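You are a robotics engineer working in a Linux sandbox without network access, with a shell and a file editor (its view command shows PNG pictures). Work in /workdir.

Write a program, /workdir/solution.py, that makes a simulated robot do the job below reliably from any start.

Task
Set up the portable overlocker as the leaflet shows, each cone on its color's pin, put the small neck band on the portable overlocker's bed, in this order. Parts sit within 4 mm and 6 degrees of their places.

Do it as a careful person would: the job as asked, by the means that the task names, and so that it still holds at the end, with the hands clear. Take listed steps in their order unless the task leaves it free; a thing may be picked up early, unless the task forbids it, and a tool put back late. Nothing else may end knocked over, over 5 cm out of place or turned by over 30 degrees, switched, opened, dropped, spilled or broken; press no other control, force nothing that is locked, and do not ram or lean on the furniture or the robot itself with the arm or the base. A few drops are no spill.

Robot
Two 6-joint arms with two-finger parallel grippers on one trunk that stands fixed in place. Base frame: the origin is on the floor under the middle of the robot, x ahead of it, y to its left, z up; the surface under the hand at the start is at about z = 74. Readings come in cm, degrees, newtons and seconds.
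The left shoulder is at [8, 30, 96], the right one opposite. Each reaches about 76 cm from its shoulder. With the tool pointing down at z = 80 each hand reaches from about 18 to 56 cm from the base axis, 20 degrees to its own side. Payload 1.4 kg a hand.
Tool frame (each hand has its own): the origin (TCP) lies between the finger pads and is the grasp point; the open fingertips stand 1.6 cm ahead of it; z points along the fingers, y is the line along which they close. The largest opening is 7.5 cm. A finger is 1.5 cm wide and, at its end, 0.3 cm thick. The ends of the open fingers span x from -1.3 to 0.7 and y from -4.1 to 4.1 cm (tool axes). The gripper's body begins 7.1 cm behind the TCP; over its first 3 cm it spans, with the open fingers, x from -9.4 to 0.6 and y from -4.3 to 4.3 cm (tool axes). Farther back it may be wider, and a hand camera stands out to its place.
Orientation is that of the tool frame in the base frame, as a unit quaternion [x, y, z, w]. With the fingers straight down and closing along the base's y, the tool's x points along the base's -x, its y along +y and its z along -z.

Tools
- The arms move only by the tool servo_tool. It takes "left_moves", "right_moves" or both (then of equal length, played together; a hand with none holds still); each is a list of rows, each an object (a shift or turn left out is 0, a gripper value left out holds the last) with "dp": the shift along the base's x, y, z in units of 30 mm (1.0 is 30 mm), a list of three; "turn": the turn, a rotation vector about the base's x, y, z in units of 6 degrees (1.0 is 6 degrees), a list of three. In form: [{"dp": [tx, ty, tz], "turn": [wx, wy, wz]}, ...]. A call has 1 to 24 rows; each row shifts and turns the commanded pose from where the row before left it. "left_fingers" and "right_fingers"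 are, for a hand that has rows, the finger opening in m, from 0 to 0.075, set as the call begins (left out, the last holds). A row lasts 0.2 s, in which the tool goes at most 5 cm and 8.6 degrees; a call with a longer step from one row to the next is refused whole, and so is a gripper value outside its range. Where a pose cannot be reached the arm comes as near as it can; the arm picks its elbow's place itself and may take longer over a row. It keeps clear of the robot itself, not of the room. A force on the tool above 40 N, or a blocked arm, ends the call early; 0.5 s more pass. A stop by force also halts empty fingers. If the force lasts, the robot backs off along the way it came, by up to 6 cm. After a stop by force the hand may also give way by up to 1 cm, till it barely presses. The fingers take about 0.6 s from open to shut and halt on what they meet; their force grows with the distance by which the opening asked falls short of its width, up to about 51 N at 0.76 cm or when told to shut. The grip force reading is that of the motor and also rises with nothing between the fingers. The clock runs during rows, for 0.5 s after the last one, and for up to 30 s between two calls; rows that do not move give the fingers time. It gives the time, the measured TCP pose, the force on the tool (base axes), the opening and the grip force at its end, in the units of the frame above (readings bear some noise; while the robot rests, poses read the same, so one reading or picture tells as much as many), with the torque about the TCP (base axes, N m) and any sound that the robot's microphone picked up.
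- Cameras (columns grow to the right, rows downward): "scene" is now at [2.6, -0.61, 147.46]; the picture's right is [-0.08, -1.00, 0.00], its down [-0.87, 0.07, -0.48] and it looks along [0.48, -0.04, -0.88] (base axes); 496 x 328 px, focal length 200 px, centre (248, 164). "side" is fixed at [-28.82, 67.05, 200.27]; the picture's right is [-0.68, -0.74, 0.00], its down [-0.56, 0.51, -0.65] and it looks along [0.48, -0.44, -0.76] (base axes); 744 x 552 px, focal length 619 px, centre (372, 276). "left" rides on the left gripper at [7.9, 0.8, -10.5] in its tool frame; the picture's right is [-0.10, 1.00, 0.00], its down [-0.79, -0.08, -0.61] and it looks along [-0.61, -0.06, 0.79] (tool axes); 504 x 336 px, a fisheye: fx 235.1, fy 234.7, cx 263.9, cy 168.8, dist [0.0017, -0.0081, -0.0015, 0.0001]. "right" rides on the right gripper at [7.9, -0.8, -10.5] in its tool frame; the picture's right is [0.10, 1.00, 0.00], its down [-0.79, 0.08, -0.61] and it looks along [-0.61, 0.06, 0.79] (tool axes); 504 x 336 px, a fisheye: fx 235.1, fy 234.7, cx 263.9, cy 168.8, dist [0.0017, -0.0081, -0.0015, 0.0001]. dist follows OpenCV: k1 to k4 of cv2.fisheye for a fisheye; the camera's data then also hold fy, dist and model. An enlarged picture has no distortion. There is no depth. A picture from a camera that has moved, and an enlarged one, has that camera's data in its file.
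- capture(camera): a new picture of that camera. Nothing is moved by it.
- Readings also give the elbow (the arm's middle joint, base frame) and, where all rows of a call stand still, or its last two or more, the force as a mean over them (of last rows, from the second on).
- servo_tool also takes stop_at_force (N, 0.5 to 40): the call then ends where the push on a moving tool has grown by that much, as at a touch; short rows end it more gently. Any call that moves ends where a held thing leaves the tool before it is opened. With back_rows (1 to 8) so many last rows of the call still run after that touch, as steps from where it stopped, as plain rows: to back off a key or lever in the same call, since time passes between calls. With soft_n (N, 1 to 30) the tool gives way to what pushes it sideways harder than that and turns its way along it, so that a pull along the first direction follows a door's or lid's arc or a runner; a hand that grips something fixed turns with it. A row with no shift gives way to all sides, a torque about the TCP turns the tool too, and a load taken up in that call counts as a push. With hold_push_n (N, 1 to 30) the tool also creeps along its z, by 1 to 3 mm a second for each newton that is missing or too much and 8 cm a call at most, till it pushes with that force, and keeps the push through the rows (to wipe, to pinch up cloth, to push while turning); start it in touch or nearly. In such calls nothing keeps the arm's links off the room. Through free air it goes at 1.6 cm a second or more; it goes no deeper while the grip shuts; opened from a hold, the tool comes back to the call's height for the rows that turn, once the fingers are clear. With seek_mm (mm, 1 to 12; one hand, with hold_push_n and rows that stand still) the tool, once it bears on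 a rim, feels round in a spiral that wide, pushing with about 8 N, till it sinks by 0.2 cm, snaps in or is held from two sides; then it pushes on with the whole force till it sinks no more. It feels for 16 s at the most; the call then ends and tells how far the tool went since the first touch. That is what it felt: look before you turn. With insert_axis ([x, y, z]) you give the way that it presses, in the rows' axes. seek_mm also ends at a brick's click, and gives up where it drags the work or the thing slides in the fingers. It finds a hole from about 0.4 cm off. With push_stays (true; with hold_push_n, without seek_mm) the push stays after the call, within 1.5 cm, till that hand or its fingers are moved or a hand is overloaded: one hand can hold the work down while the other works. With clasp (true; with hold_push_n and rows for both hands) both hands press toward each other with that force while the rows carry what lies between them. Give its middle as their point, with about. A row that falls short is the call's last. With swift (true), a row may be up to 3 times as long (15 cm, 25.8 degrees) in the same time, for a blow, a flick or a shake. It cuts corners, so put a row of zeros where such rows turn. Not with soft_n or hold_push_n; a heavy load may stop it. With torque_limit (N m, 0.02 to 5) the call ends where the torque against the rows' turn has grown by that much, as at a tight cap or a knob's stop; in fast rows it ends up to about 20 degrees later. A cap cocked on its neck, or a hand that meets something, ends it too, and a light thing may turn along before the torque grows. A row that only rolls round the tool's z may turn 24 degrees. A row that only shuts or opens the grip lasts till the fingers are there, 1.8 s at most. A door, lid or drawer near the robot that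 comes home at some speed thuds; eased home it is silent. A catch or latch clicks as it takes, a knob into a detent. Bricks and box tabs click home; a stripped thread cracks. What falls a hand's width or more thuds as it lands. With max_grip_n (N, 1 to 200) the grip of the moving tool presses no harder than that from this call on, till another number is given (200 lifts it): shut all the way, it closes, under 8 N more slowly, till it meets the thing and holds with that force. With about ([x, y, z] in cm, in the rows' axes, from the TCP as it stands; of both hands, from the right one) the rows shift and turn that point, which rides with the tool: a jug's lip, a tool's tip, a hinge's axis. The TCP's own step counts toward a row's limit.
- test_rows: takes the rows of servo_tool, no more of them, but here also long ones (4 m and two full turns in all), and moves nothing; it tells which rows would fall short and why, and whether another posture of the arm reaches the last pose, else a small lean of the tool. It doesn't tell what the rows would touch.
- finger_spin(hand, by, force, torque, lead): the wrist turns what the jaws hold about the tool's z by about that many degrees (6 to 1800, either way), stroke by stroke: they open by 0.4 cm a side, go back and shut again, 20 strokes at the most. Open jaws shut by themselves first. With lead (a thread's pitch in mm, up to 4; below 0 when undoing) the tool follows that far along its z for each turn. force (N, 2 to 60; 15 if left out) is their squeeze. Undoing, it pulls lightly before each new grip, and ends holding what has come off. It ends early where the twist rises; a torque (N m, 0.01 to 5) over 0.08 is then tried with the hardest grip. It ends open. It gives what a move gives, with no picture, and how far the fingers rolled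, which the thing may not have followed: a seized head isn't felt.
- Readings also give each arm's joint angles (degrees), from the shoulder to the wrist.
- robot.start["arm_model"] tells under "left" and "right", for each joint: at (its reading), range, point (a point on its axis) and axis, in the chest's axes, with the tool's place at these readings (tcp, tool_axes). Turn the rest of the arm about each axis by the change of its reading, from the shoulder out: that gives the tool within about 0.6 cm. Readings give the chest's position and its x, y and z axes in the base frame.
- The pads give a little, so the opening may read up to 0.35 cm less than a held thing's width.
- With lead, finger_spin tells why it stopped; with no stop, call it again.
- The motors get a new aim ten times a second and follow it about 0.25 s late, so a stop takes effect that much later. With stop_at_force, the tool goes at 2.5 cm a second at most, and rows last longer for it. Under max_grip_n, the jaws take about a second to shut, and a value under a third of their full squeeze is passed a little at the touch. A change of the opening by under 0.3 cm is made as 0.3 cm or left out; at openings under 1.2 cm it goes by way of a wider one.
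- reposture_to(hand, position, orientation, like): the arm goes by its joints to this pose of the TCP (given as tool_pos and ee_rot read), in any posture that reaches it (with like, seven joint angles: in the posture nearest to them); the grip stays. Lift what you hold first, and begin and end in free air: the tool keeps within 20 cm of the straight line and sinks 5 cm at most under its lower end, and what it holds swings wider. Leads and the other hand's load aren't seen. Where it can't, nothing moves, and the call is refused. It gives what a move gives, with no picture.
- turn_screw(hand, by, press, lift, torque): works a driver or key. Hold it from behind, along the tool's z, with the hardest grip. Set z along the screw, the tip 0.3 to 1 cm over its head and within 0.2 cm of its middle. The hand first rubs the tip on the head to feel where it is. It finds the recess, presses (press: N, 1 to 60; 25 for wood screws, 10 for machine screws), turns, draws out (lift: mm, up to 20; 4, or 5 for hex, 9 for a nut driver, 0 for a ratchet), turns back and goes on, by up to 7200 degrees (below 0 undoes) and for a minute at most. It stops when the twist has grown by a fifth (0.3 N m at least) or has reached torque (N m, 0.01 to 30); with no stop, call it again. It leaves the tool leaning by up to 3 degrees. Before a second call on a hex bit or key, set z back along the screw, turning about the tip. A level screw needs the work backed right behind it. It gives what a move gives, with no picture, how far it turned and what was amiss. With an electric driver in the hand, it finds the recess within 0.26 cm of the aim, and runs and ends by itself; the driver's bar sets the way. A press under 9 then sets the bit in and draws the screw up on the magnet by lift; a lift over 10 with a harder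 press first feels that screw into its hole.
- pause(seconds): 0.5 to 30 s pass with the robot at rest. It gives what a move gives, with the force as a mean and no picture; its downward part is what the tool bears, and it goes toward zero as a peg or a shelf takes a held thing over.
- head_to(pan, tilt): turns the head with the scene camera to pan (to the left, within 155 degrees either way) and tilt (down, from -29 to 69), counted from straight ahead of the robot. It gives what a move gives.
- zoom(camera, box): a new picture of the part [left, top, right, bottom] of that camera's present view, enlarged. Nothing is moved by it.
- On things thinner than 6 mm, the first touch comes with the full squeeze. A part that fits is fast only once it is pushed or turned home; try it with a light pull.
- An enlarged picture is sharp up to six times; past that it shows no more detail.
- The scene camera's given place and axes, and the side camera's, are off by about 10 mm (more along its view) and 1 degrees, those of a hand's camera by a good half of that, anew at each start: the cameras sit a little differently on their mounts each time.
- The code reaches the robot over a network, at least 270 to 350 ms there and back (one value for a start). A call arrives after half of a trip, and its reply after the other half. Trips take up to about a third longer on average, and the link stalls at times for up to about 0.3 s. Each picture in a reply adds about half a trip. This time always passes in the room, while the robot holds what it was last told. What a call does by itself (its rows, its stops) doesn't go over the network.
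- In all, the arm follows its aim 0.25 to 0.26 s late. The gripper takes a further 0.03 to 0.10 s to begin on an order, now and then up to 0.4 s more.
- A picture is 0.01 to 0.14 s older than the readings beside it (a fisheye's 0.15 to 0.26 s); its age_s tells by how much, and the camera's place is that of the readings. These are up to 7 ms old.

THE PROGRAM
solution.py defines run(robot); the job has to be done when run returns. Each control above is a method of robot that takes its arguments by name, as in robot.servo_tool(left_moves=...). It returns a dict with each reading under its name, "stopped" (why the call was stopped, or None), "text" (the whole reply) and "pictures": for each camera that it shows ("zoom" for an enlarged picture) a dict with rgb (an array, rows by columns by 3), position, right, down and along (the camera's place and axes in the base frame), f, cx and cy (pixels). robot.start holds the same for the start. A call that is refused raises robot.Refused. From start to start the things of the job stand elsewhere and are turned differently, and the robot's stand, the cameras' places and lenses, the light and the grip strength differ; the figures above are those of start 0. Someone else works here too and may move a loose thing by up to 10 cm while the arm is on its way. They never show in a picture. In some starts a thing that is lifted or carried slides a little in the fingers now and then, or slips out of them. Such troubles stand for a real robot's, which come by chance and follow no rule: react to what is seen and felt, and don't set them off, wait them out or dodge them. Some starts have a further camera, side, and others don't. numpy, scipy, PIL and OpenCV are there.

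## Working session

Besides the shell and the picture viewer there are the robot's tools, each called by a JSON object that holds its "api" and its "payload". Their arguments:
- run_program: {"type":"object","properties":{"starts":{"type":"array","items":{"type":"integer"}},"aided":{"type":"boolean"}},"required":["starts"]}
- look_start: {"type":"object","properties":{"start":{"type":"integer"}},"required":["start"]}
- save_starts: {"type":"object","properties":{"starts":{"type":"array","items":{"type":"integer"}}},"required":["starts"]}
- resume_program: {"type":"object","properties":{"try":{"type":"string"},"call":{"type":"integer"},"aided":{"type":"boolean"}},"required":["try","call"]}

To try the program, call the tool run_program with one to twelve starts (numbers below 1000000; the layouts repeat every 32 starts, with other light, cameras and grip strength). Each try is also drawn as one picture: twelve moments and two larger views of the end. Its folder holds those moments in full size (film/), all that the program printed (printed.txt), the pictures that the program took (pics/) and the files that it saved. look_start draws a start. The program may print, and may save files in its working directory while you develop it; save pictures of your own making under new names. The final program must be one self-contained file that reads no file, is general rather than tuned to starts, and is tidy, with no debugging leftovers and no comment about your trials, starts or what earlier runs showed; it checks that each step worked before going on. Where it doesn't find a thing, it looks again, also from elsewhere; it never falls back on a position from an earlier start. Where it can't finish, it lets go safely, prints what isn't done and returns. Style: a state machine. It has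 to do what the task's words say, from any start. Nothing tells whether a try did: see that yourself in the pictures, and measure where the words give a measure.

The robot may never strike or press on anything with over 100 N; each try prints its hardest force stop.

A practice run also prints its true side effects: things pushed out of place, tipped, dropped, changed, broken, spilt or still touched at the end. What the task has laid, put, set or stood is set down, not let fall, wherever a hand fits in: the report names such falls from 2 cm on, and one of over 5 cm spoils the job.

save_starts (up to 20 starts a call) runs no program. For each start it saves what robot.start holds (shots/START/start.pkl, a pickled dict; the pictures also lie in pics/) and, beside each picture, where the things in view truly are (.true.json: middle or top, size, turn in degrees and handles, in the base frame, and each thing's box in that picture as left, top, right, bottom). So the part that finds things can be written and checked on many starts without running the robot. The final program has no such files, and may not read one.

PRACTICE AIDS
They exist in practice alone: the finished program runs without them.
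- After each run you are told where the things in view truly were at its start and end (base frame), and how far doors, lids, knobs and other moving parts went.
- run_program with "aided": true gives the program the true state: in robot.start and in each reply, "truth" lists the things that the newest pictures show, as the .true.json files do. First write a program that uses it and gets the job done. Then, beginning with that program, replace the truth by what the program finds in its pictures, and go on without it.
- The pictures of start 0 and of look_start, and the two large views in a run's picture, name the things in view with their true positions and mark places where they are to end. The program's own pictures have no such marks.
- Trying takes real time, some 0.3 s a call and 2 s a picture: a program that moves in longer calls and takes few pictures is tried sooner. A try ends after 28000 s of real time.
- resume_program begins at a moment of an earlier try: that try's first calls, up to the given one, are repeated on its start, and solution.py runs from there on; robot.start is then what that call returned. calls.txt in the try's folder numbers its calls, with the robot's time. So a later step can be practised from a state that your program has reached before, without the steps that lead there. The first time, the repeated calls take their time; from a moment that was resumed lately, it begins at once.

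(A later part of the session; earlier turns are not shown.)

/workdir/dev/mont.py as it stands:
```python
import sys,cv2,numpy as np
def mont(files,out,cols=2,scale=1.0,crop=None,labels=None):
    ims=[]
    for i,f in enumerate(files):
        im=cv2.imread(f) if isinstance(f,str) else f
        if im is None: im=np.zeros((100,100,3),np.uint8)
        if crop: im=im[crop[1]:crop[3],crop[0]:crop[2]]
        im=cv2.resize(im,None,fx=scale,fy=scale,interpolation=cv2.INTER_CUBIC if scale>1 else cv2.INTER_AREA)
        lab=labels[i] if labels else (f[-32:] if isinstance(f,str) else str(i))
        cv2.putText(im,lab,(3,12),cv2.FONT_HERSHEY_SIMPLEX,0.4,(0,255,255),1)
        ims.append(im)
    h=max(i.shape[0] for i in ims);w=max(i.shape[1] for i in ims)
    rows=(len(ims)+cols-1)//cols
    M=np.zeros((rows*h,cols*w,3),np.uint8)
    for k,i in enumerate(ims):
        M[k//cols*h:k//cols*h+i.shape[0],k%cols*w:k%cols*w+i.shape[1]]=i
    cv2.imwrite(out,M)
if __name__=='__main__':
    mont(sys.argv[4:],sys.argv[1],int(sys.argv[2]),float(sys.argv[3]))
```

View /tmp/m.png

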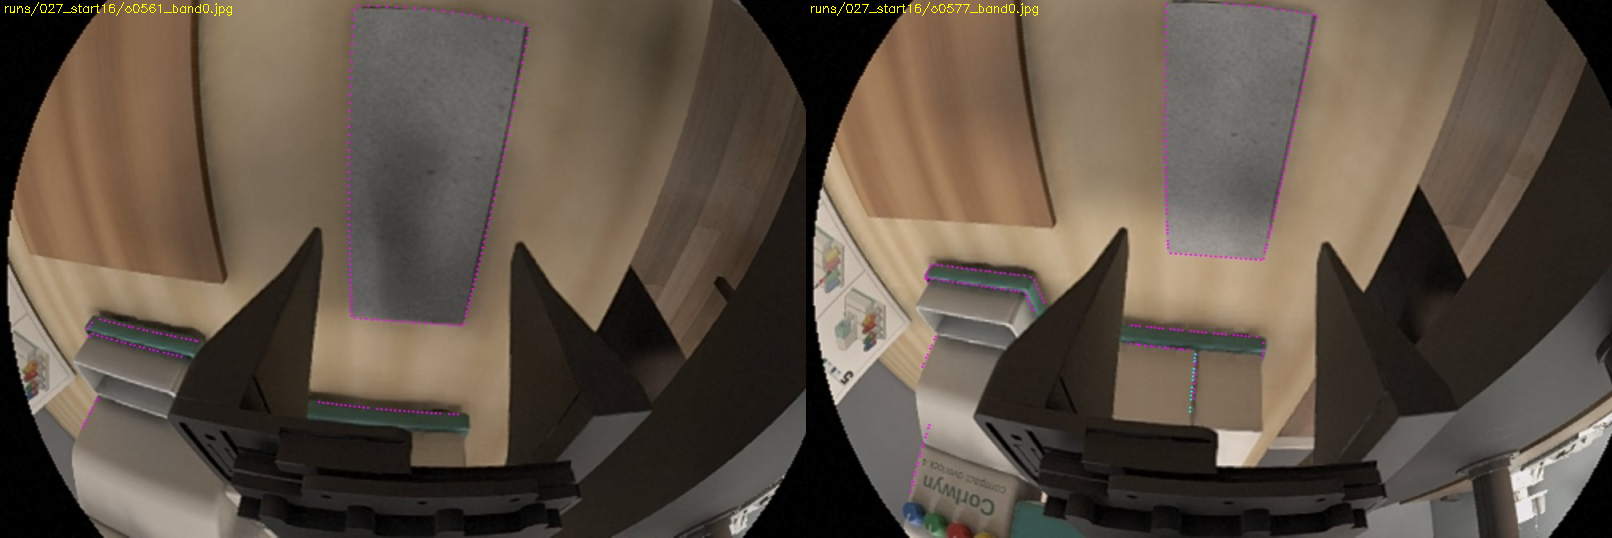

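```bash
cd /workdir && dev/lg 027_start25 survey mount learn | awk -F'[[|]' '($2>=36)' | cut -c1-150 | awk -F'[[|]' '($2>=255) || !/refit/'; echo; dev/lg 027_start22 survey mount learn refit | cut -c1-150
```

```text
[36|80|51] == PLAN bed extension 2.4 right w5.5 [57.07 -29.66 74.57] 0.2(t20 h-5) 2.2(t20 h90) final 
[43|95|57] grip 5.45 of 5.5
[60|123|75] lower F2 from [0.03 0.03 1.59] h 1.40 [-0.01 0.05] [-1. -0. 3.]
[72|134|92] == PLAN trim catcher 2.0 right w0.25 [56.32 -37.79 74.79] 0.3(t20 h-5) 0.3(t20 h-30) via [41.34 -53.99 74. ] 150/0 
[79|160|100] grip 0.23 of 0.25
[84|173|109] == SET_DOWN trim catcher
[89|181|113] lower F2 from [-0.1 -0.03 2.02] h 1.06 [-0.1 -0. ] [2. -1. 1.]
[99|191|122] == PLAN trim catcher 0.5 right w0.25 [41.42 -54.03 74.56] 0.3(t10 h-29) 0.3(t10 h-0) final 
[106|213|130] grip 0.23 of 0.25
[121|236|147] lower F2 from [0.05 -0.03 1.61] h 0.91 [0.07 0. ] [2. 0. 4.]
[131|248|155] lower F2 from [0.17 0.07 1.76] h 0.91 [-0. 0.07] [-0. -0. 1.]
[141|259|163] lower F2 from [0.02 0.03 1.09] h 0.89 [0.02 0.03] [-8. -1. 1.]
[150|269|171] lower F2 from [-0.12 -0.1 1.32] h 0.58 [-0.16 -0.1 ] [2. 0. 1.]
[161|282|180] lower F2 from [-0.22 0.09 1.07] h 0.45 [-0.22 0.11] [4. 1. 0.]
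[162|284|181] lower F5 from [-0.22 0.11 0.45] h -0.24 [-0.09 0.09] [3. 0. 7.]
[174|295|190] == PLAN holder 0.6 left w3.3 [43.27 37.34 74.31] 0.2(t29 h10) 0.3(t30 h-20) final 
[181|316|196] grip 3.15 of 3.3
[192|337|211] lower F2 from [-0.08 0.01 7.81] h 2.50 [-0.08 -0.04] [-4. 2. 2.]
[193|340|213] lower F5 from [-0.08 -0.04 2.5 ] h -0.17 [-0.06 -0.02] [-7. 2. 8.]
[205|351|223] == PLAN holder 0.5 left w3.3 [40.42 19.98 74.46] 0.2(t21 h-9) 0.3(t20 h-20) final 
[212|372|230] grip 3.2 of 3.3
[224|393|243] lower F2 from [-0.12 0.07 7.6 ] h 4.45 [-0.1 0.02] [0. 1. 2.]
[225|397|246] lower F5 from [-0.1 0.02 4.45] h -0.14 [-0.02 0.04] [-3. 2. 8.]
[237|408|256] == PLAN holder 0.4 left w3.3 [33.41 28.65 74.43] 0.2(t10 h-2) 0.2(t10 h-20) final 
[244|428|263] grip 3.25 of 3.3
[257|451|277] lower F2 from [-0.09 0.02 7.75] h 5.50 [-0.1 -0.04] [-0. -0. 1.]
[258|456|281] lower F5 from [-0.1 -0.04 5.5 ] h 0.88 [-0.06 -0. ] [-2. 0. 1.]
[259|458|283] lower F9 from [-0.06 -0. 0.88] h -0.22 [-0.11 -0. ] [-1. -0. 10.]
[263|462|286] refit holder q0.83 at [-5.21 -0.03 3.51] t0.7 y-20.4 d0.25/0.6 err [-0.02 -0.03 0.01] T 0 yaw 70.0
[271|468|293] == PLAN holder 0.4 left w3.3 [33.38 20. 74.47] 0.2(t10 h-18) 0.2(t10 h-20) final 
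[274|481|296] refit holder q1.00 at [-15.2 10.46 0.76] t0.4 y0.0 d0.31/0.9 err [0.01 -0.03 -0.04] T 0 yaw 90.0
[276|484|298] refit holder q0.93 at [-15.25 10.5 0.79] t0.7 y0.0 d0.07/0.3 err [-0.03 -0.01 -0.01] T 0 yaw 90.0
[278|490|300] grip 3.17 of 3.3
[280|491|302] refit holder q0.94 at [-15.28 10.48 3.6 ] t0.9 y-0.1 d0.04/0.2 err [-0.06 -0.02 -0. ] T 0 yaw 90.0
[281|496|304] MISS joints [-35.16 19.85 91.49 58.2 -2.66 -10.45] path [[-23, 17, 127, 26, -1, 1], [-23, 15, 126, 29, -1, 1], [-23, 12, 
[281|496|304] !! SETBACK the left arm did not arrive
[281|496|304] == RECOVER holder
[289|500|318] == PLAN holder 5.2 left w3.3 [40.99 17.3 76.69] 0.4(t50 h-23) 3.3(t60 h-90) final 
[292|520|322] refit holder q0.76 at [-7.72 7.86 3.08] t108.2 y-113.7 d0.45/1.6 err [0. 0.02 -0.05] T 108 yaw -114.0
[295|525|324] refit holder q0.59 at [-7.76 7.85 3.07] t108.0 y-113.6 d0.04/0.2 err [-0.04 0. -0.06] T 108 yaw -114.0
[297|534|329] grip 3.2 of 3.3
[299|535|330] refit holder q0.52 at [-7.72 7.98 5.75] t106.0 y-113.2 d0.13/1.9 err [-0.22 0.12 -0.01] T 107 yaw -114.0
[302|544|336] refit holder q0.90 at [-12.31 -0.27 12.87] t1.0 y0.0 d0.20/0.9 err [0.01 0. 0.17] T 1 yaw 9.0
[305|547|339] refit holder q0.86 at [-12.3 -0.12 12.17] t0.4 y0.4 d0.08/0.4 err [0.01 0.08 0.17] T 0 yaw 9.0
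[310|559|347] lower F2 from [-0.04 -0.02 7.94] h 1.41 [-0.14 0.03] [0. 0. -3.]
[311|562|350] lower F5 from [-0.14 0.03 1.41] h 1.37 [-0.22 -0.08] [1. 4. 10.]
[312|564|354] lower F9 from [-0.22 -0.08 1.37] h 1.33 [-0.18 -0.1 ] [1. 2. 2.]
[314|567|356] refit holder q0.91 at [-12.22 0.08 12.42] t1.1 y0.2 d0.05/1.6 err [-0.03 0.05 0.22] T 2 yaw 10.0
[316|569|358] refit holder q0.88 at [-12.21 0.03 12.11] t0.8 y0.3 d0.08/0.1 err [-0.02 0.01 0.11] T 1 yaw 10.0
[320|580|365] lower F2 from [-0.03 -0.01 7.88] h 1.53 [-0.13 -0.1 ] [-0. 0. -1.]
[321|583|368] lower F5 from [-0.13 -0.1 1.53] h 1.55 [-0.18 -0.11] [1. 2. 3.]
[322|585|371] lower F9 from [-0.18 -0.11 1.55] h 1.41 [-0.17 -0.2 ] [1. 3. 6.]
[324|589|374] refit holder q0.88 at [-12.27 0.05 12.31] t0.5 y0.3 d0.12/1.6 err [-0.07 0.03 0.11] T 1 yaw 10.0
[326|590|376] refit holder q0.87 at [-12.2 -0.02 12.26] t0.7 y0.2 d0.08/0.1 err [-0. 0.05 0.16] T 1 yaw 10.0
[331|602|384] lower F2 from [-0.06 -0.18 7.75] h 6.11 [-0.13 -0.28] [-2. 6. 5.]
[332|608|390] lower F5 from [-0.13 -0.28 6.11] h 1.55 [-0.16 -0.23] [-5. 7. 15.]
[333|610|394] lower F9 from [-0.16 -0.23 1.55] h 1.53 [-0.17 -0.25] [-3. 9. 17.]
[335|613|398] refit holder q0.91 at [-12.22 -0.09 11.81] t0.7 y0.4 d0.11/1.0 err [-0.03 0. 0.11] T 1 yaw 13.0
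[337|615|400] refit holder q0.91 at [-12.26 -0. 12.15] t0.5 y0.4 d0.02/0.4 err [-0.07 -0.01 0.15] T 1 yaw 13.0
[342|626|410] lower F2 from [0. 0.17 7.7 ] h 1.29 [-0.13 0.07] [1. 1. 5.]
[343|629|413] lower F5 from [-0.13 0.07 1.29] h 1.37 [-0.22 0.01] [-2. 3. 13.]
[344|632|417] lower F9 from [-0.22 0.01 1.37] h 1.44 [-0.18 0. ] [-2. 2. 9.]
[346|635|421] refit holder q0.94 at [-12.27 0.11 11.98] t2.1 y0.0 d0.06/2.7 err [-0.07 0.05 0.08] T 2 yaw 13.0
[348|637|423] refit holder q0.93 at [-12.08 0.1 12.12] t1.2 y0.1 d0.04/0.2 err [0.01 0.06 0.12] T 1 yaw 13.0
[352|647|433] lower F2 from [0.12 0.03 8.08] h 1.69 [-0.15 -0.06] [-6. 3. 11.]
[353|650|437] lower F5 from [-0.15 -0.06 1.69] h 1.81 [-0.19 -0.02] [-7. 3. 15.]
[354|653|442] lower F9 from [-0.19 -0.02 1.81] h 1.92 [-0.22 -0.08] [-2. 6. 14.]
[356|656|447] refit holder q0.92 at [-12.09 0.05 11.73] t1.4 y-0.2 d0.06/2.0 err [0. 0.01 0.13] T 2 yaw 13.0
[358|658|448] refit holder q0.94 at [-12.17 0.06 11.92] t1.0 y-0.1 d0.05/0.3 err [0.03 0.03 0.12] T 1 yaw 13.0
[362|668|455] lower F2 from [-0.09 -0.02 7.81] h 1.98 [-0.24 -0.15] [-1. 4. 11.]
[363|672|459] lower F5 from [-0.24 -0.15 1.98] h 2.02 [-0.24 -0.14] [0. 2. 5.]
[364|675|462] lower F9 from [-0.24 -0.14 2.02] h 2.03 [-0.22 -0.17] [-3. 3. 14.]
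[366|678|466] refit holder q0.89 at [-12.2 0.06 11.74] t1.6 y0.1 d0.07/2.6 err [-0. 0.02 0.14] T 2 yaw 14.0
[368|679|468] refit holder q0.90 at [-12.19 -0.16 11.94] t1.4 y0.1 d0.05/0.3 err [0.01 -0. 0.14] T 1 yaw 14.0
[372|690|477] lower F2 from [0.12 -0.37 7.84] h 7.53 [-0.09 -0.56] [1. 0. 6.]
[374|691|479] refit holder q0.83 at [-12.26 -0.46 12.09] t0.9 y0.1 d0.05/0.5 err [-0.05 0.06 0.19] T 1 yaw 14.0
[376|693|481] refit holder q0.89 at [-12.24 0. 12.06] t0.3 y-0.0 d0.03/0.1 err [-0.04 -0. 0.16] T 0 yaw 14.0
[380|703|489] lower F2 from [-0.03 0.42 7.71] h 6.27 [-0.06 0.22] [0. -3. 4.]
[381|709|496] lower F5 from [-0.06 0.22 6.27] h 2.30 [-0.05 0.29] [-1. -5. 7.]
[382|712|500] lower F9 from [-0.05 0.29 2.3 ] h 2.51 [-0.14 0.28] [-4. 2. 20.]
[383|715|503] !! SETBACK the holder does not go in
[383|715|503] == RECOVER holder
[392|723|518] == PLAN holder 5.6 left w3.3 [34.92 30.75 131.38] None 2.3(t70 h-120) via [34. -8. 95.3] 0/0 air 
[395|740|525] refit holder q0.98 at [-14.41 -17.66 21.24] t0.7 y-29.7 d0.27/0.3 err [0.07 0.04 0.24] T 1 yaw -14.0
[395|740|525] == HAND_OVER holder
[398|746|529] refit holder q0.97 at [-14.53 -17.87 21.09] t1.1 y-29.7 d0.29/0.5 err [-0.06 -0.17 0.08] T 1 yaw -14.0
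[401|750|532] refit holder q0.74 at [-14.6 -17.69 21.02] t1.1 y-29.7 d0.20/0.1 err [-0.13 -0. 0.02] T 1 yaw -14.0
[404|760|536] grip 4.0 of 3.3
[407|765|540] refit holder q0.22 at [-14.22 -17.49 21.3 ] t2.2 y-30.4 d0.00/0.0 err [-1.08 3.28 11.69] T 108 yaw -42.0
[407|765|540] refit holder q0.23 at [-14.22 -17.49 21.3 ] t2.2 y-30.4 d0.00/0.0 err [-1.08 3.28 11.69] T 108 yaw -42.0
[407|765|540] refit holder q0.38 at [-17.28 -19.72 18.98] t12.4 y-30.8 d4.44/14.4 err [-3.72 1.1 9.34] T 108 yaw -42.0
[409|773|543] == PLAN holder 1.1 right w3.3 [31.07 -10.27 92.98] None 1.1(t73 h48) final 
[410|776|544] !! SETBACK the holder has slipped out
[410|776|544] == RECOVER holder
[418|781|555] !! SETBACK no way to bring the holder to its place
[418|781|555] == RECOVER holder

[0|0|0] == START bed extension
[38|88|52] == PLAN bed extension 2.4 right w5.5 [45.84 -3.79 74.46] 0.2(t31 h-2) 2.1(t30 h89) final 
[45|104|58] grip 5.42 of 5.5
[59|127|74] lower F2 from [-0.11 0.1 1.7 ] h 1.22 [-0.08 0.1 ] [2. 3. 4.]
[72|140|96] == PLAN trim catcher 2.5 left w0.25 [45.52 -12.07 74.39] 0.3(t20 h-3) 0.3(t20 h60) via [35.3 74.77 74. ] 60/0 
[75|160|109] == PLAN trim catcher 2.5 left w0.25 [44.99 -12.78 75.34] 0.3(t21 h-5) 0.3(t20 h60) via [35.3 74.77 74. ] 60/0 
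[84|181|117] grip 0.23 of 0.25
[90|197|128] == SET_DOWN trim catcher
[95|205|132] lower F2 from [0.07 0.01 2.18] h 0.80 [0.13 -0.01] [-1. 0. 1.]
[106|216|141] == PLAN trim catcher 1.0 left w0.25 [35.38 74.88 74.3 ] 0.3(t30 h60) 0.4(t30 h-1) final 
[114|239|147] grip 0.23 of 0.25
[131|266|166] lower F2 from [0.08 -0.03 1.34] h 1.23 [0.31 -0.17] [-1. 2. 4.]
[141|277|173] lower F2 from [-0.03 -0.06 1.35] h 1.21 [0.25 -0.18] [1. 0. 4.]
[151|288|181] lower F2 from [0.15 -0.05 1.4 ] h 1.28 [0.47 -0.18] [-1. -1. 4.]
[161|299|188] lower F2 from [-0.1 -0.11 1.27] h 1.15 [-0.03 -0.02] [-1. 0. 5.]
[171|309|194] lower F2 from [-0.01 0.19 1.25] h 1.16 [-0.01 0.14] [-3. -0. 6.]
[181|320|202] lower F2 from [0.03 -0.17 1.33] h 1.19 [0.37 -0.24] [-1. 0. 4.]
[192|332|210] lower F2 from [0.41 0. 1.4 ] h 1.21 [0.79 -0.16] [-1. -1. 6.]
[201|342|217] lower F2 from [-0.31 -0.07 1.67] h 1.11 [-0.28 -0.12] [0. -1. 4.]
[202|343|218] !! SETBACK the trim catcher does not go in
[202|343|218] == RECOVER trim catcher
[211|350|226] == PLAN trim catcher 0.4 left w0.25 [35.77 30.14 129.4 ] None 0.4(t30 h-2) final 
[224|373|238] lower F2 from [0.01 0.06 1.34] h 1.12 [0.01 0.04] [-2. 1. 4.]
[235|384|248] lower F2 from [0.01 -0.03 1.41] h 1.27 [0.33 -0.14] [-0. -2. 4.]
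[245|395|256] lower F2 from [0.19 0.09 1.31] h 1.17 [0.47 -0.08] [-1. 1. 4.]
[256|407|264] lower F2 from [-0.19 0.01 1.32] h 1.22 [-0.04 0.02] [-4. 2. 5.]
[266|418|272] lower F2 from [0. 0.08 1.4 ] h 1.23 [0.45 -0.06] [-3. 2. 5.]
[276|428|280] lower F2 from [0.06 -0.19 1.37] h 1.20 [0.49 -0.35] [-3. 3. 3.]
[287|440|289] lower F2 from [0.47 0.01 1.46] h 1.29 [0.81 -0.17] [-3. 1. 4.]
[297|451|297] lower F2 from [-0.31 -0.1 1.39] h 1.12 [-0.15 -0.07] [-1. 0. 3.]
[298|452|297] !! SETBACK the trim catcher does not go in
[298|452|297] == RECOVER trim catcher
[298|452|297] == PUT_AWAY trim catcher
[305|469|306] lower F2 from [-0.04 -0.03 2.1 ] h 1.94 [-0.54 -0.26] [-1. 4. 4.]
[305|469|306] !! SETBACK the trim catcher meets something on its way down
[305|469|306] == RECOVER trim catcher
[306|470|307] == PUT_AWAY trim catcher
[310|476|310] lower F2 from [-0.02 0. 2.15] h 1.93 [-0.53 -0.17] [-1. 2. 4.]
[310|476|310] !! SETBACK the trim catcher meets something on its way down
[310|476|310] == RECOVER trim catcher
[311|478|311] == PUT_AWAY trim catcher
[316|485|315] lower F2 from [-0.12 -0.06 2.07] h 1.90 [-0.71 -0.2 ] [-0. 2. 3.]
[316|485|315] !! SETBACK the trim catcher meets something on its way down
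[316|485|315] == RECOVER trim catcher
[317|486|315] == PUT_AWAY trim catcher
[321|493|319] lower F2 from [0.11 -0.14 2.1 ] h 1.91 [-0.47 -0.32] [-3. 4. 3.]
[321|493|319] !! SETBACK the trim catcher meets something on its way down
[321|493|319] == RECOVER trim catcher
```

View /workdir/runs/027_start25/film.png

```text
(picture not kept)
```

```bash
cd /workdir && dev/lg 027_start22 survey | awk -F'[[|]' '($2<=152) || ($2>=298 && $2<=306)' | cut -c1-150; ls runs/027_start22/o01[23]*
```

```text
[0|0|0] == START bed extension
[20|43|33] mount right q0.98 [0.13 0.16 0.47 0.4 0.24 -0.25] [244.4 242.72 237. ]
[20|43|33] learn right q0.81 n367 [-0.19 -1.69 -0.04 -0.65 -0.93 -1.42]
[22|46|35] mount right q1.00 [0.15 0.16 0.46 0.38 0.2 -0.25] [265.2 263.06 256. ]
[22|46|35] learn right q0.72 n338 [-0.16 0.16 -0.19 -0.67 0.15 0.28]
[24|51|37] mount right q0.97 [0.14 0.14 0.47 0.3 0.21 -0.25] [258.73 257.42 253. ]
[24|51|37] learn right q0.79 n237 [-0.35 -0.03 -0.16 0.08 0.22 0.17]
[26|55|38] learn right q0.75 n323 [-0.01 -0.05 0.09 0.03 -0.06 -0.13]
[30|65|42] mount left q0.98 [-0.27 -0.19 0.13 -0.37 0.53 -0.01] [230.42 226. 226.65]
[30|65|42] learn left q0.84 n430 [0.17 -1.84 0.11 -2.57 0.54 -1.76]
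[33|73|45] mount left q0.91 [-0.26 -0.17 0.13 -0.39 0.46 0.07] [203.48 198.87 198. ]
[33|73|45] learn left q0.87 n478 [0.09 -0.38 -0.05 -0.51 -0.11 0.01]
[35|79|47] mount left q0.98 [-0.29 -0.18 0.16 -0.38 0.52 0.05] [241.75 237. 237.3 ]
[35|79|47] learn left q0.86 n469 [-0.05 0.05 0.02 0.02 0.08 0.06]
[37|84|49] learn left q0.89 n464 [0.01 -0.01 0.03 -0.06 0.05 0.03]
[38|88|52] == PLAN bed extension 2.4 right w5.5 [45.84 -3.79 74.46] 0.2(t31 h-2) 2.1(t30 h89) final 
[41|97|55] learn right q0.55 n116 [0.15 -0.25 0.12 -0.08 -0.12 -0.1 ]
[41|97|55] refit bed extension q0.75 at [8.11 -40.75 0.87] t0.5 y-2.7 d0.50/0.3 err [-0.03 -0.16 0.12] T 0 yaw -91.0
[43|100|56] learn right q0.38 n72 [-0.07 0.02 0. 0.01 0.05 -0.03]
[43|100|56] refit bed extension q0.79 at [8.15 -40.9 0.95] t0.3 y-2.8 d0.17/0.3 err [0.03 -0.29 0.2 ] T 0 yaw -91.0
[45|104|58] grip 5.42 of 5.5
[47|105|59] learn right q0.40 n76 [-0.03 -0.11 -0.09 -0.15 0.05 0. ]
[47|105|59] refit bed extension q0.85 at [7.97 -41.01 3.47] t0.6 y-2.8 d0.05/0.2 err [-0.02 -0.27 0.22] T 1 yaw -91.0
[50|116|67] refit bed extension q0.83 at [-13.23 -17.05 5.89] t0.9 y89.0 d0.08/0.2 err [-0.2 -0.2 0.04] T 1 yaw 0.0
[52|116|69] refit bed extension q0.77 at [-13.11 -16.95 5.9 ] t0.8 y89.1 d0.18/1.0 err [-0.15 -0.08 0.05] T 1 yaw 0.0
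[57|121|72] refit bed extension q0.72 at [-13.15 -17.35 4.2 ] t0.8 y89.0 d0.01/0.1 err [-0.12 -0. 0.05] T 2 yaw 0.0
[59|127|74] lower F2 from [-0.11 0.1 1.7 ] h 1.22 [-0.08 0.1 ] [2. 3. 4.]
[63|131|78] refit bed extension q0.85 at [-13.09 -17.04 2.1 ] t0.6 y89.3 d0.14/0.7 err [-0.02 -0.06 -0.05] T 0 yaw 0.0
[72|140|96] == PLAN trim catcher 2.5 left w0.25 [45.52 -12.07 74.39] 0.3(t20 h-3) 0.3(t20 h60) via [35.3 74.77 74. ] 60/0 
[75|160|101] learn left q0.46 n69 [-0.01 -0.06 0.22 0.02 -0.12 0.01]
[75|160|101] refit trim catcher q0.90 at [7.65 -49.64 1.34] t1.3 y-2.5 d1.30/1.0 err [-0.28 -0.8 0.54] T 0 yaw -1.0
[75|160|109] == PLAN trim catcher 2.5 left w0.25 [44.99 -12.78 75.34] 0.3(t21 h-5) 0.3(t20 h60) via [35.3 74.77 74. ] 60/0 
[78|171|113] learn left q0.44 n65 [-0.03 0. -0.03 -0.02 0.09 -0.01]
[78|171|113] refit trim catcher q0.88 at [7.63 -49.68 1.44] t1.5 y-2.6 d0.11/0.4 err [-0.29 -0.83 0.64] T 0 yaw -1.0
[82|176|115] learn left q0.46 n66 [-0.01 -0.11 -0.03 -0.17 -0.02 -0.04]
[82|176|115] refit trim catcher q0.85 at [7.66 -49.68 1.36] t1.4 y-2.4 d0.09/0.2 err [-0.26 -0.83 0.56] T 0 yaw -1.0
[84|181|117] grip 0.23 of 0.25
[86|182|118] learn left q0.45 n61 [0.03 -0.07 -0.05 -0.13 0.01 -0.04]
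[86|182|119] refit trim catcher q0.90 at [7.62 -49.73 3.95] t1.0 y-2.3 d0.05/0.3 err [-0.19 -0.79 0.65] T 0 yaw -2.0
[90|197|128] refit trim catcher q0.84 at [-3.6 37.91 3.06] t0.1 y59.7 d0.52/0.8 err [-0.29 0.31 0.06] T 2 yaw 61.0
[90|197|128] == SET_DOWN trim catcher
[95|205|132] lower F2 from [0.07 0.01 2.18] h 0.80 [0.13 -0.01] [-1. 0. 1.]
[106|216|141] == PLAN trim catcher 1.0 left w0.25 [35.38 74.88 74.3 ] 0.3(t30 h60) 0.4(t30 h-1) final 
[110|231|144] refit trim catcher q0.81 at [-3.51 38.02 0.12] t1.0 y60.0 d0.25/0.9 err [-0.31 0.49 0.12] T 0 yaw 61.0
[112|234|146] refit trim catcher q0.75 at [-3.46 37.9 0.14] t1.4 y60.0 d0.13/0.5 err [-0.25 0.35 0.14] T 0 yaw 61.0
[114|239|147] grip 0.23 of 0.25
[116|240|149] refit trim catcher q0.76 at [-3.51 37.7 2.79] t1.8 y60.2 d0.03/0.7 err [-0.27 0.45 0.29] T 0 yaw 61.0
[119|253|156] learn left q0.15 n21 [0. 0. 0. 0. 0. 0.]
[119|253|156] refit trim catcher q0.84 at [9.53 -29.49 4.61] t0.4 y-1.3 d0.07/0.5 err [-0.08 -0.5 0.21] T 1 yaw -1.0
[120|253|157] learn left q0.15 n21 [0. 0. 0. 0. 0. 0.]
[121|253|158] refit trim catcher q0.66 at [9.52 -29.48 4.6 ] t0.2 y-1.2 d0.02/0.2 err [-0.09 -0.49 0.3 ] T 1 yaw 0.0
[126|259|162] learn left q0.12 n16 [0. 0. 0. 0. 0. 0.]
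[127|259|163] refit trim catcher q0.66 at [9.67 -29.78 3.57] t0.4 y-1.1 d0.05/0.4 err [-0.13 -0.57 0.37] T 1 yaw 0.0
[131|266|166] lower F2 from [0.08 -0.03 1.34] h 1.23 [0.31 -0.17] [-1. 2. 4.]
[133|268|167] learn left q0.15 n20 [0. 0. 0. 0. 0. 0.]
[134|268|168] refit trim catcher q0.66 at [9.68 -29.6 3.56] t0.3 y-0.4 d0.06/0.6 err [-0.12 -0.61 0.36] T 1 yaw 0.0
[136|270|169] learn left q0.16 n21 [0. 0. 0. 0. 0. 0.]
[137|270|170] refit trim catcher q0.63 at [9.71 -29.56 3.61] t0.4 y-0.8 d0.02/0.2 err [-0.1 -0.58 0.31] T 1 yaw 0.0
[141|277|173] lower F2 from [-0.03 -0.06 1.35] h 1.21 [0.25 -0.18] [1. 0. 4.]
[143|278|175] learn left q0.17 n22 [0. 0. 0. 0. 0. 0.]
[144|278|175] refit trim catcher q0.67 at [9.8 -29.73 3.78] t0.3 y-1.1 d0.21/0.5 err [-0.11 -0.53 0.38] T 1 yaw 0.0
[146|281|177] learn left q0.16 n21 [0. 0. 0. 0. 0. 0.]
[147|281|177] refit trim catcher q0.67 at [9.81 -29.77 3.61] t0.2 y-1.3 d0.13/0.3 err [-0.09 -0.57 0.31] T 1 yaw 0.0
[151|288|181] lower F2 from [0.15 -0.05 1.4 ] h 1.28 [0.47 -0.18] [-1. -1. 4.]
[298|452|297] !! SETBACK the trim catcher does not go in
[298|452|297] == RECOVER trim catcher
[298|452|297] == PUT_AWAY trim catcher
[305|469|306] lower F2 from [-0.04 -0.03 2.1 ] h 1.94 [-0.54 -0.26] [-1. 4. 4.]
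[305|469|306] !! SETBACK the trim catcher meets something on its way down
[305|469|306] == RECOVER trim catcher
[306|470|307] == PUT_AWAY trim catcher
runs/027_start22/o0121_catcher0.jpg
runs/027_start22/o0121_catcher1.jpg
runs/027_start22/o0127_catcher0.jpg
runs/027_start22/o0127_catcher1.jpg
runs/027_start22/o0134_catcher0.jpg
runs/027_start22/o0134_catcher1.jpg
runs/027_start22/o0137_catcher0.jpg
runs/027_start22/o0137_catcher1.jpg
```

```bash
cd /workdir && cat src/e_arm.py src/d_models.py
```

```text
# --------------------------------------------------------------------------- the arms' build

# Joints: azimuth, shoulder, elbow, wrist pitch, wrist yaw, roll.
JOINT_LOW = np.array([-125, -85, 14, -88, -84, -118.0])
JOINT_HIGH = np.array([125, 112, 170, 88, 84, 118.0])
UPPER_ARM, FOREARM, FOREARM_OFFSET, WRIST_LINK = 26.4, 24.5, 6.0, 7.43
WRIST_TO_TCP = np.array([4.4, 0, 16.6])
POINTING_DOWN = np.diag([-1.0, 1, -1])
MAX_OPENING, FINGER_TIP = 7.5, 1.6


def about(axis, angles):
    """Rotation matrices about a coordinate axis (0, 1 or 2), one for each angle."""
    angles = np.radians(np.asarray(angles, float))
    a, b = (axis + 1) % 3, (axis + 2) % 3
    result = np.zeros(angles.shape + (3, 3))
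    result[..., axis, axis] = 1
    result[..., a, a] = result[..., b, b] = np.cos(angles)
    result[..., b, a], result[..., a, b] = np.sin(angles), -np.sin(angles)
    return result


def aimed(yaw, tilt):
    """The tool's axes when its fingers lean from straight down by tilt, toward the heading yaw."""
    return about(2, yaw) @ about(1, -tilt) @ POINTING_DOWN


def arm_base(side):
    return np.array([6.0, 30.0 * side, 96.0])


class Posture:
    """Where the links of an arm are, for each row of joint angles."""

    def __init__(self, side, joints):
        self.side, self.joints = side, np.atleast_2d(joints)
        azimuth, shoulder, elbow, pitch, yaw, roll = self.joints.T
        plane = about(2, azimuth)
        self.outward, self.hinge = plane[:, :, 0], plane[:, :, 1]
        self.shoulder = arm_base(side) + 2 * self.outward
        self.elbow = self.shoulder + UPPER_ARM * self.leaning(shoulder)
        self.forearm = self.elbow + FOREARM_OFFSET * self.leaning(shoulder + elbow - 90)
        self.pitch = self.forearm + FOREARM * self.leaning(shoulder + elbow)
        self.wrist = self.pitch + WRIST_LINK * self.leaning(shoulder + elbow + pitch)
        pitched = plane @ about(1, shoulder + elbow + pitch - 180) @ POINTING_DOWN
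        self.yaw_axis = pitched[:, :, 0]
        self.R = pitched @ about(0, yaw) @ about(2, roll)
        self.p = self.wrist + self.R @ WRIST_TO_TCP

    def leaning(self, angles):
        return np.sin(np.radians(angles))[:, None] * self.outward + np.cos(np.radians(angles))[:, None] * Z

    def turning(self, axes, centres):
        """The tool's twist per degree about these axes."""
        axes = np.broadcast_to(axes, self.p.shape)
        return np.c_[np.radians(np.cross(axes, self.p - centres)), axes]

    def error_modes(self):
        """Twists by which the true tool may differ from its reading, each at its usual size."""
        base, zero = arm_base(self.side), np.zeros_like(self.p)
        azimuth = np.radians(self.joints[:, :1])
        swivel, nod = self.turning(Z, base), self.turning(self.hinge, self.pitch)
        overhang = ((self.p - self.pitch) * self.outward).sum(1, keepdims=True) / 15
        modes = [0.3 * swivel, 0.15 * swivel * np.sin(azimuth), 0.15 * swivel * np.cos(azimuth),
                 0.35 * self.turning(self.hinge, self.shoulder), 0.4 * self.turning(self.hinge, self.elbow),
                 2.1 * nod, 0.35 * nod * overhang,
                 1.4 * self.turning(self.yaw_axis, self.wrist), 2.3 * self.turning(self.R[:, :, 2], self.wrist),
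                 0.15 * np.c_[zero, self.hinge * self.joints[:, 1:2] / 45]]
        for k, axis in enumerate(np.eye(3)):
            modes += [0.25 * np.c_[self.R[:, :, k], zero], 0.35 * np.c_[zero, self.R[:, :, k]],
                      0.9 * np.c_[zero + axis, zero], 0.5 * self.turning(axis, base), 0.35 * np.c_[zero, zero + axis]]
        modes += [size * np.tile(row, (len(zero), 1)) for size, row in zip(LOCAL_ERROR, np.eye(6))]
        return np.stack(modes, -1)

    def link_balls(self):
        """Centres of the balls that stand for the links; LINK_RADII has their sizes."""
        motor = -4.5 * self.yaw_axis
        return np.stack([a + share * (b - a) for a, b, shares in (
            (self.shoulder, self.elbow, (0.3, 0.53, 0.76, 1)), (self.forearm, self.pitch, (0, 0.2, 0.4, 0.6, 0.8, 1)),
            (self.pitch, self.wrist, (0.5, 1)), (self.pitch + motor, self.wrist + motor, (0.5, 1))) for share in shares], 1)


LINK_RADII = np.array([4.5, 4.5, 5.5, 6, 6, 4.5, 4, 4, 4, 5, 5, 4.2, 3.8, 3.8])
LOCAL_ERROR = np.array([0.1, 0.1, 0.1, 0.16, 0.16, 0.16])  # the last six modes, which hold only near one posture


def joints_for(side, p, R):
    """Joint angles for each tool pose, and by how many degrees they keep within their ranges."""
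    p, R = np.reshape(p, (-1, 3)), np.reshape(R, (-1, 3, 3))
    wrist = p - R @ WRIST_TO_TCP - arm_base(side)
    azimuth, radius = np.degrees(np.arctan2(wrist[:, 1], wrist[:, 0])), np.hypot(wrist[:, 0], wrist[:, 1])
    local = about(2, -azimuth) @ R
    lean = (np.degrees(np.arctan2(local[:, 0, 2], local[:, 2, 2])) + 60) % 360 - 60
    rest = POINTING_DOWN @ about(1, 180 - lean) @ local
    yaw = np.degrees(np.arctan2(-rest[:, 1, 2], rest[:, 2, 2]))
    roll = np.degrees(np.arctan2(-rest[:, 0, 1], rest[:, 0, 0]))
    out, up = radius - 2 - WRIST_LINK * np.sin(np.radians(lean)), wrist[:, 2] - WRIST_LINK * np.cos(np.radians(lean))
    lower = np.hypot(FOREARM, FOREARM_OFFSET)
    cosine = (out ** 2 + up ** 2 - UPPER_ARM ** 2 - lower ** 2) / (2 * UPPER_ARM * lower)
    bend = np.arccos(np.clip(cosine, -1, 1))
    shoulder = np.degrees(np.arctan2(out, up) - np.arctan2(lower * np.sin(bend), UPPER_ARM + lower * np.cos(bend)))
    elbow = np.degrees(bend + np.arctan2(FOREARM_OFFSET, FOREARM))
    joints = np.c_[azimuth, shoulder, elbow, lean - shoulder - elbow, yaw, roll]
    room = np.minimum(joints - JOINT_LOW, JOINT_HIGH - joints)
    room[:, 2] = np.minimum(room[:, 2], 400 * (1 - cosine) - 6)
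    return joints, np.minimum(room.min(1), 2 * (radius - 10))


def finger_section(z):
    """A finger's thickness and the x of its slanted edge, at this z of the tool frame."""
    levels = [-7, -5.8, -4.5, -1.3, FINGER_TIP]
    return np.interp(z, levels, [2.8, 2.7, 2.15, 0.81, 0.29]), np.interp(z, levels, [-8.8, -8.4, -6.3, -3.1, -0.45])


@lru_cache(maxsize=None)
def hand_balls(side, opening):
    """Rows of x, y, z and radius of the balls that stand for the gripper and its camera."""
    balls = []
    for z in (1.43, 0.9, 0.2, -0.6, -1.5, -2.5, -3.6, -4.8, -6.2):
        thickness, edge = finger_section(z)
        radius = thickness / 2
        count = int(np.ceil((0.6 - edge - thickness) / max(0.55, 0.9 * thickness))) + 1
        balls += [(x, sign * (opening / 2 + radius), z, radius)
                  for x in np.linspace(edge + radius, 0.6 - radius, count) for sign in (1, -1)]
    balls += [(finger_section(z)[1] + 0.3, sign * (opening / 2 + 0.3), z, 0.3)
              for z in np.arange(-7, -0.5, 0.7) for sign in (1, -1)]
    balls += [(x, y, -8.5, 1.7) for x in (-8, -5.6, -3.2, -0.8) for y in (-3, -1, 1, 3)]
    balls += [(x, y, -7.7, 0.8) for x in (-8.8, 0) for y in (-3.7, -1.9, 0, 1.9, 3.7)]
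    balls += [(-4.4, 0, -11.6, 3.6), (-4.4, 0, -14.2, 3.6), (-8.2, 0, -11.3, 2.4), (8.5, 0.8 * side, -11.3, 2.3)]
    balls += [(x, 0.09 * x * side, -9.5 - 0.2 * x, 1.0) for x in (0.5, 2, 3.5, 5)]
    return np.array(balls)


@lru_cache(maxsize=None)
def hand_shapes(opening):
    """The gripper, as it hides things from a camera."""
    hulls = [[(x, y, z) for x in (-9.4, 0.6) for y in (-4.5, 4.5) for z in (-6.3, -10)],
             [(x, y, z) for x in (-9.5, -1.2) for y in (-3.2, 3.2) for z in (-9, -17)]]
    for sign in (1, -1):
        for levels in ((FINGER_TIP, -1.3), (-1.3, -4.5), (-4.5, -5.8), (-5.8, -8.5)):
            hulls.append([(x, sign * (opening / 2 + y), z) for z in levels for thickness, edge in [finger_section(z)]
                          for x in (edge, 0.6) for y in (0, thickness)])
    return [Hull(corners, 0.15) for corners in hulls]


def finger_edges(opening):
    """The fingers' outline as their own camera sees it."""
    shapes = []
    for sign in (1, -1):
        def line(corners, outward, weight=1.0):
            return Wire([(x, sign * (opening / 2 + y), z) for x, y, z in corners], outward, 'dark', weight)
        shapes += [line([(0.6, 0.3, 1.45), (0.6, 0.81, -1.3), (0.6, 2.15, -4.5)], sign * Y),
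                   line([(-0.76, 0, 1.2), (-1.88, 0.02, 0), (-3.3, 0.12, -1.5), (-4.63, 0.2, -3)], -sign * Y),
                   line([(0.6, 0.1, FINGER_TIP), (0.6, 0.2, FINGER_TIP)], Z, 4.0)]
    return shapes


# --------------------------------------------------------------------------- the things of the job

# The overlocker's frame lies on the table under the tree's socket, with x along the row of pins.
PINS = {'blue': 12.2, 'green': 5.2, 'red': -5.2, 'yellow': -12.2}
PLATE_TOP, PIN_TOP, SOCKET_TOP, BASE_TOP, BED_TOP = 3.5, 11.0, 6.7, 2.2, 9.5
MACHINE_MIDDLE, TRAY = np.array([0, -12, 5.0]), (9.66, -29.7)


def machine_shapes():
    shapes = [
        Box((-16.07, 15.8), (-4.65, 3.88), (0, PLATE_TOP), 0.27, 'white'),
        Box((-16.08, 16.0), (-26.95, -4.78), (0.5, 2.36), 0.4, 'teal', 0.7, foot=0.5),
        Box((-10.23, 0.97), (-26.45, -7.23), (BASE_TOP, BED_TOP), 0.27, 'white', crease=0.3),
        Hull([(x, y, z) for x in (1, 15.8) for y, z in ((-16, 2), (-5, 2), (-5, 8), (-5.8, 10), (-8, 10.9), (-16, 10.9))]),
        Box((1.1, 15.86), (-26.65, -15.8), (BASE_TOP, BED_TOP), 0.3, 'white', 0.5, foot=0),
        Hull([(x, y, z) for x in (0.98, 16) for y, z in ((-26.8, 8.9), (-26.8, 9.6), (-26, 11.2), (-24, 12.6), (-15.7, 12.6), (-15.7, 8.9))]),
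        Box((4.1, 16.1), (-23.0, -15.8), (7, 25.6), 1.7, 'white', 0.3, foot=0),
        Box((-3.72, 4.14), (-22.96, -16.05), (16.7, 25.54), 0.6, 'teal', foot=1),
        Box((-2.6, 0.3), (-23.4, -17.8), (BED_TOP, 10.6), weight=0),
        Box((-1.8, 0.3), (-21.3, -17.8), (BED_TOP, 16.7), weight=0),
        Box((5, 15), (-24.6, -23), (20.5, 23.5), weight=0),
        Box((16, 17.9), (-23, -16), (9, 16), weight=0),
        Lathe(*TRAY, [(0.53, 0.8), (0.53, 2.15), (0.43, 2.25)], 'teal', foot=0.5, core=(5.44, 2.2)),
        Patch(*TRAY, 2.26, 0.26, 'lit', 0.4, (5.44, 2.2), mouth=True),
        Wire([(-9.9, -26.5, 2.35), (0.7, -26.5, 2.35)], unit(Z + 0.6 * Y), 'teal'),
        Wire([(1.4, -26.7, 2.35), (15.5, -26.7, 2.35)], unit(Z + 0.6 * Y), 'teal'),
        Box((-1.09, 1.09), (-1.09, 1.09), (PLATE_TOP, SOCKET_TOP), 0, 'grey', crease=0.5, step=0.2, foot=1),
        Patch(0, 0, SOCKET_TOP, 0.05, 'dark', core=(0.5, 0.5))]
    for colour, x in PINS.items():
        shapes += [Patch(x, 0, PLATE_TOP, 3.28, colour, step=0.3),
                   Lathe(x, 0, [(0.29, PLATE_TOP), (0.29, PIN_TOP - 0.2), (0.15, PIN_TOP)], colour, foot=0, step=0.3)]
    return shapes + [Lathe(-13.15, y, [(0.3, BASE_TOP), (0.3, 3.6)], 'metal', 0.5, foot=0) for y in (-23, -11)]


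def cone_shapes(colour):
    return [Lathe(0, 0, [(2.75, 1.05), (2.84, 1.55), (2.05, 9.8), (1.67, 10.39)], colour, foot=0.5),
            Lathe(0, 0, [(1.29, 10.39), (1.15, 11.3)], 'white', 0.6),
            Lathe(0, 0, [(2.33, 0), (2.3, 1.05)], 'white', 0.3),
            Patch(0, 0, 11.3, 0.84, 'dark', 0.6), Patch(0, 0, -0.01, 1.97, 'lit', facing=-1, mouth=True)]


def holder_shapes():
    return [Lathe(0, 0, [(2.39, 0), (2.39, 0.4)], 'grey', crease=0.7, foot=0.7),
            Lathe(0, 0, [(1.74, 0.4), (1.52, 3.0), (1.2, 3.4)], 'grey', crease=0.5, foot=0),
            Patch(0, 0, 3.4, 0.36, 'dark'), Patch(0, 0, 0.41, 1.75, 'lit', 0.6, mouth=True)]


def extension_shapes():
    return [Box((-9.6, 9.6), (-2.75, 2.75), (0, 7.3), 0.35, 'white', crease=0.3)]


def catcher_shapes():
    core = (4.92, 1.67)
    shell = Lathe(0, 0, [(0.28, 0), (0.49, 0.09), (0.58, 0.3), (0.58, 4)], 'grey', core=core)
    shell.solid = False
    return [shell, Patch(0, 0, 4.01, 0.32, 'lit', 0.7, core, mouth=True), Patch(0, 0, 4.01, 0.56, 'lit', 0.5, core),
            Box((-5.1, 5.1), (-1.85, 1.85), (0, 0.25), weight=0),
            *(Box((-5.2, 5.2), (2.0 * s, 2.25 * s), (0.4, 4), weight=0) for s in (1, -1)),
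            *(Box((5.25 * s, 5.5 * s), (-1.95, 1.95), (0.4, 4), weight=0) for s in (1, -1))]


def tree_shapes():
    return [Lathe(0, 0, [(0.01, 0), (0.1, 0.3)], 'metal', step=0.15, core=(0.38, 0.38)),
            Box((-0.49, 0.49), (-0.49, 0.49), (0.3, 3.4), 0.05, 'metal', foot=0, step=0.15),
            Lathe(0, 0, [(0.45, 3.4), (0.45, 13.9)], 'metal', 0.5, foot=0),
            Lathe(0, 0, [(0.74, 13.9), (0.74, 16.1)], 'grey'),
            Lathe(0, 0, [(0.3, 16.1), (0.3, 27.4)], 'metal', 0.3, foot=0),
            Box((-13.2, 13.2), (-0.7, 0.7), (27.4, 28.4), 0.25, 'white', foot=1),
            Box((-12.7, 12.7), (-0.1, 0.1), (26.4, 27.4), weight=0)]


def block_shapes():
    """The block that the tree stands in at first, in the tree's frame."""
    return [Box((-2, 2), (-2, 2), (0, 3.2), weight=0)]


def band_shapes():
    return [Box((-8.2, 8.2), (-3.3, 3.3), (0, 0.22), 0, 'grey', foot=1)]
```

```bash
cd /workdir && python dev/mont.py /tmp/m.png 2 0.8 runs/027_start22/o0127_catcher0.jpg runs/027_start22/o0127_catcher1.jpg runs/027_start16/o0105_catcher0.jpg runs/027_start16/o0105_catcher1.jpg runs/027_start4/o0093_catcher0.jpg runs/027_start4/o0093_catcher1.jpg
```

```text
(no output)
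```

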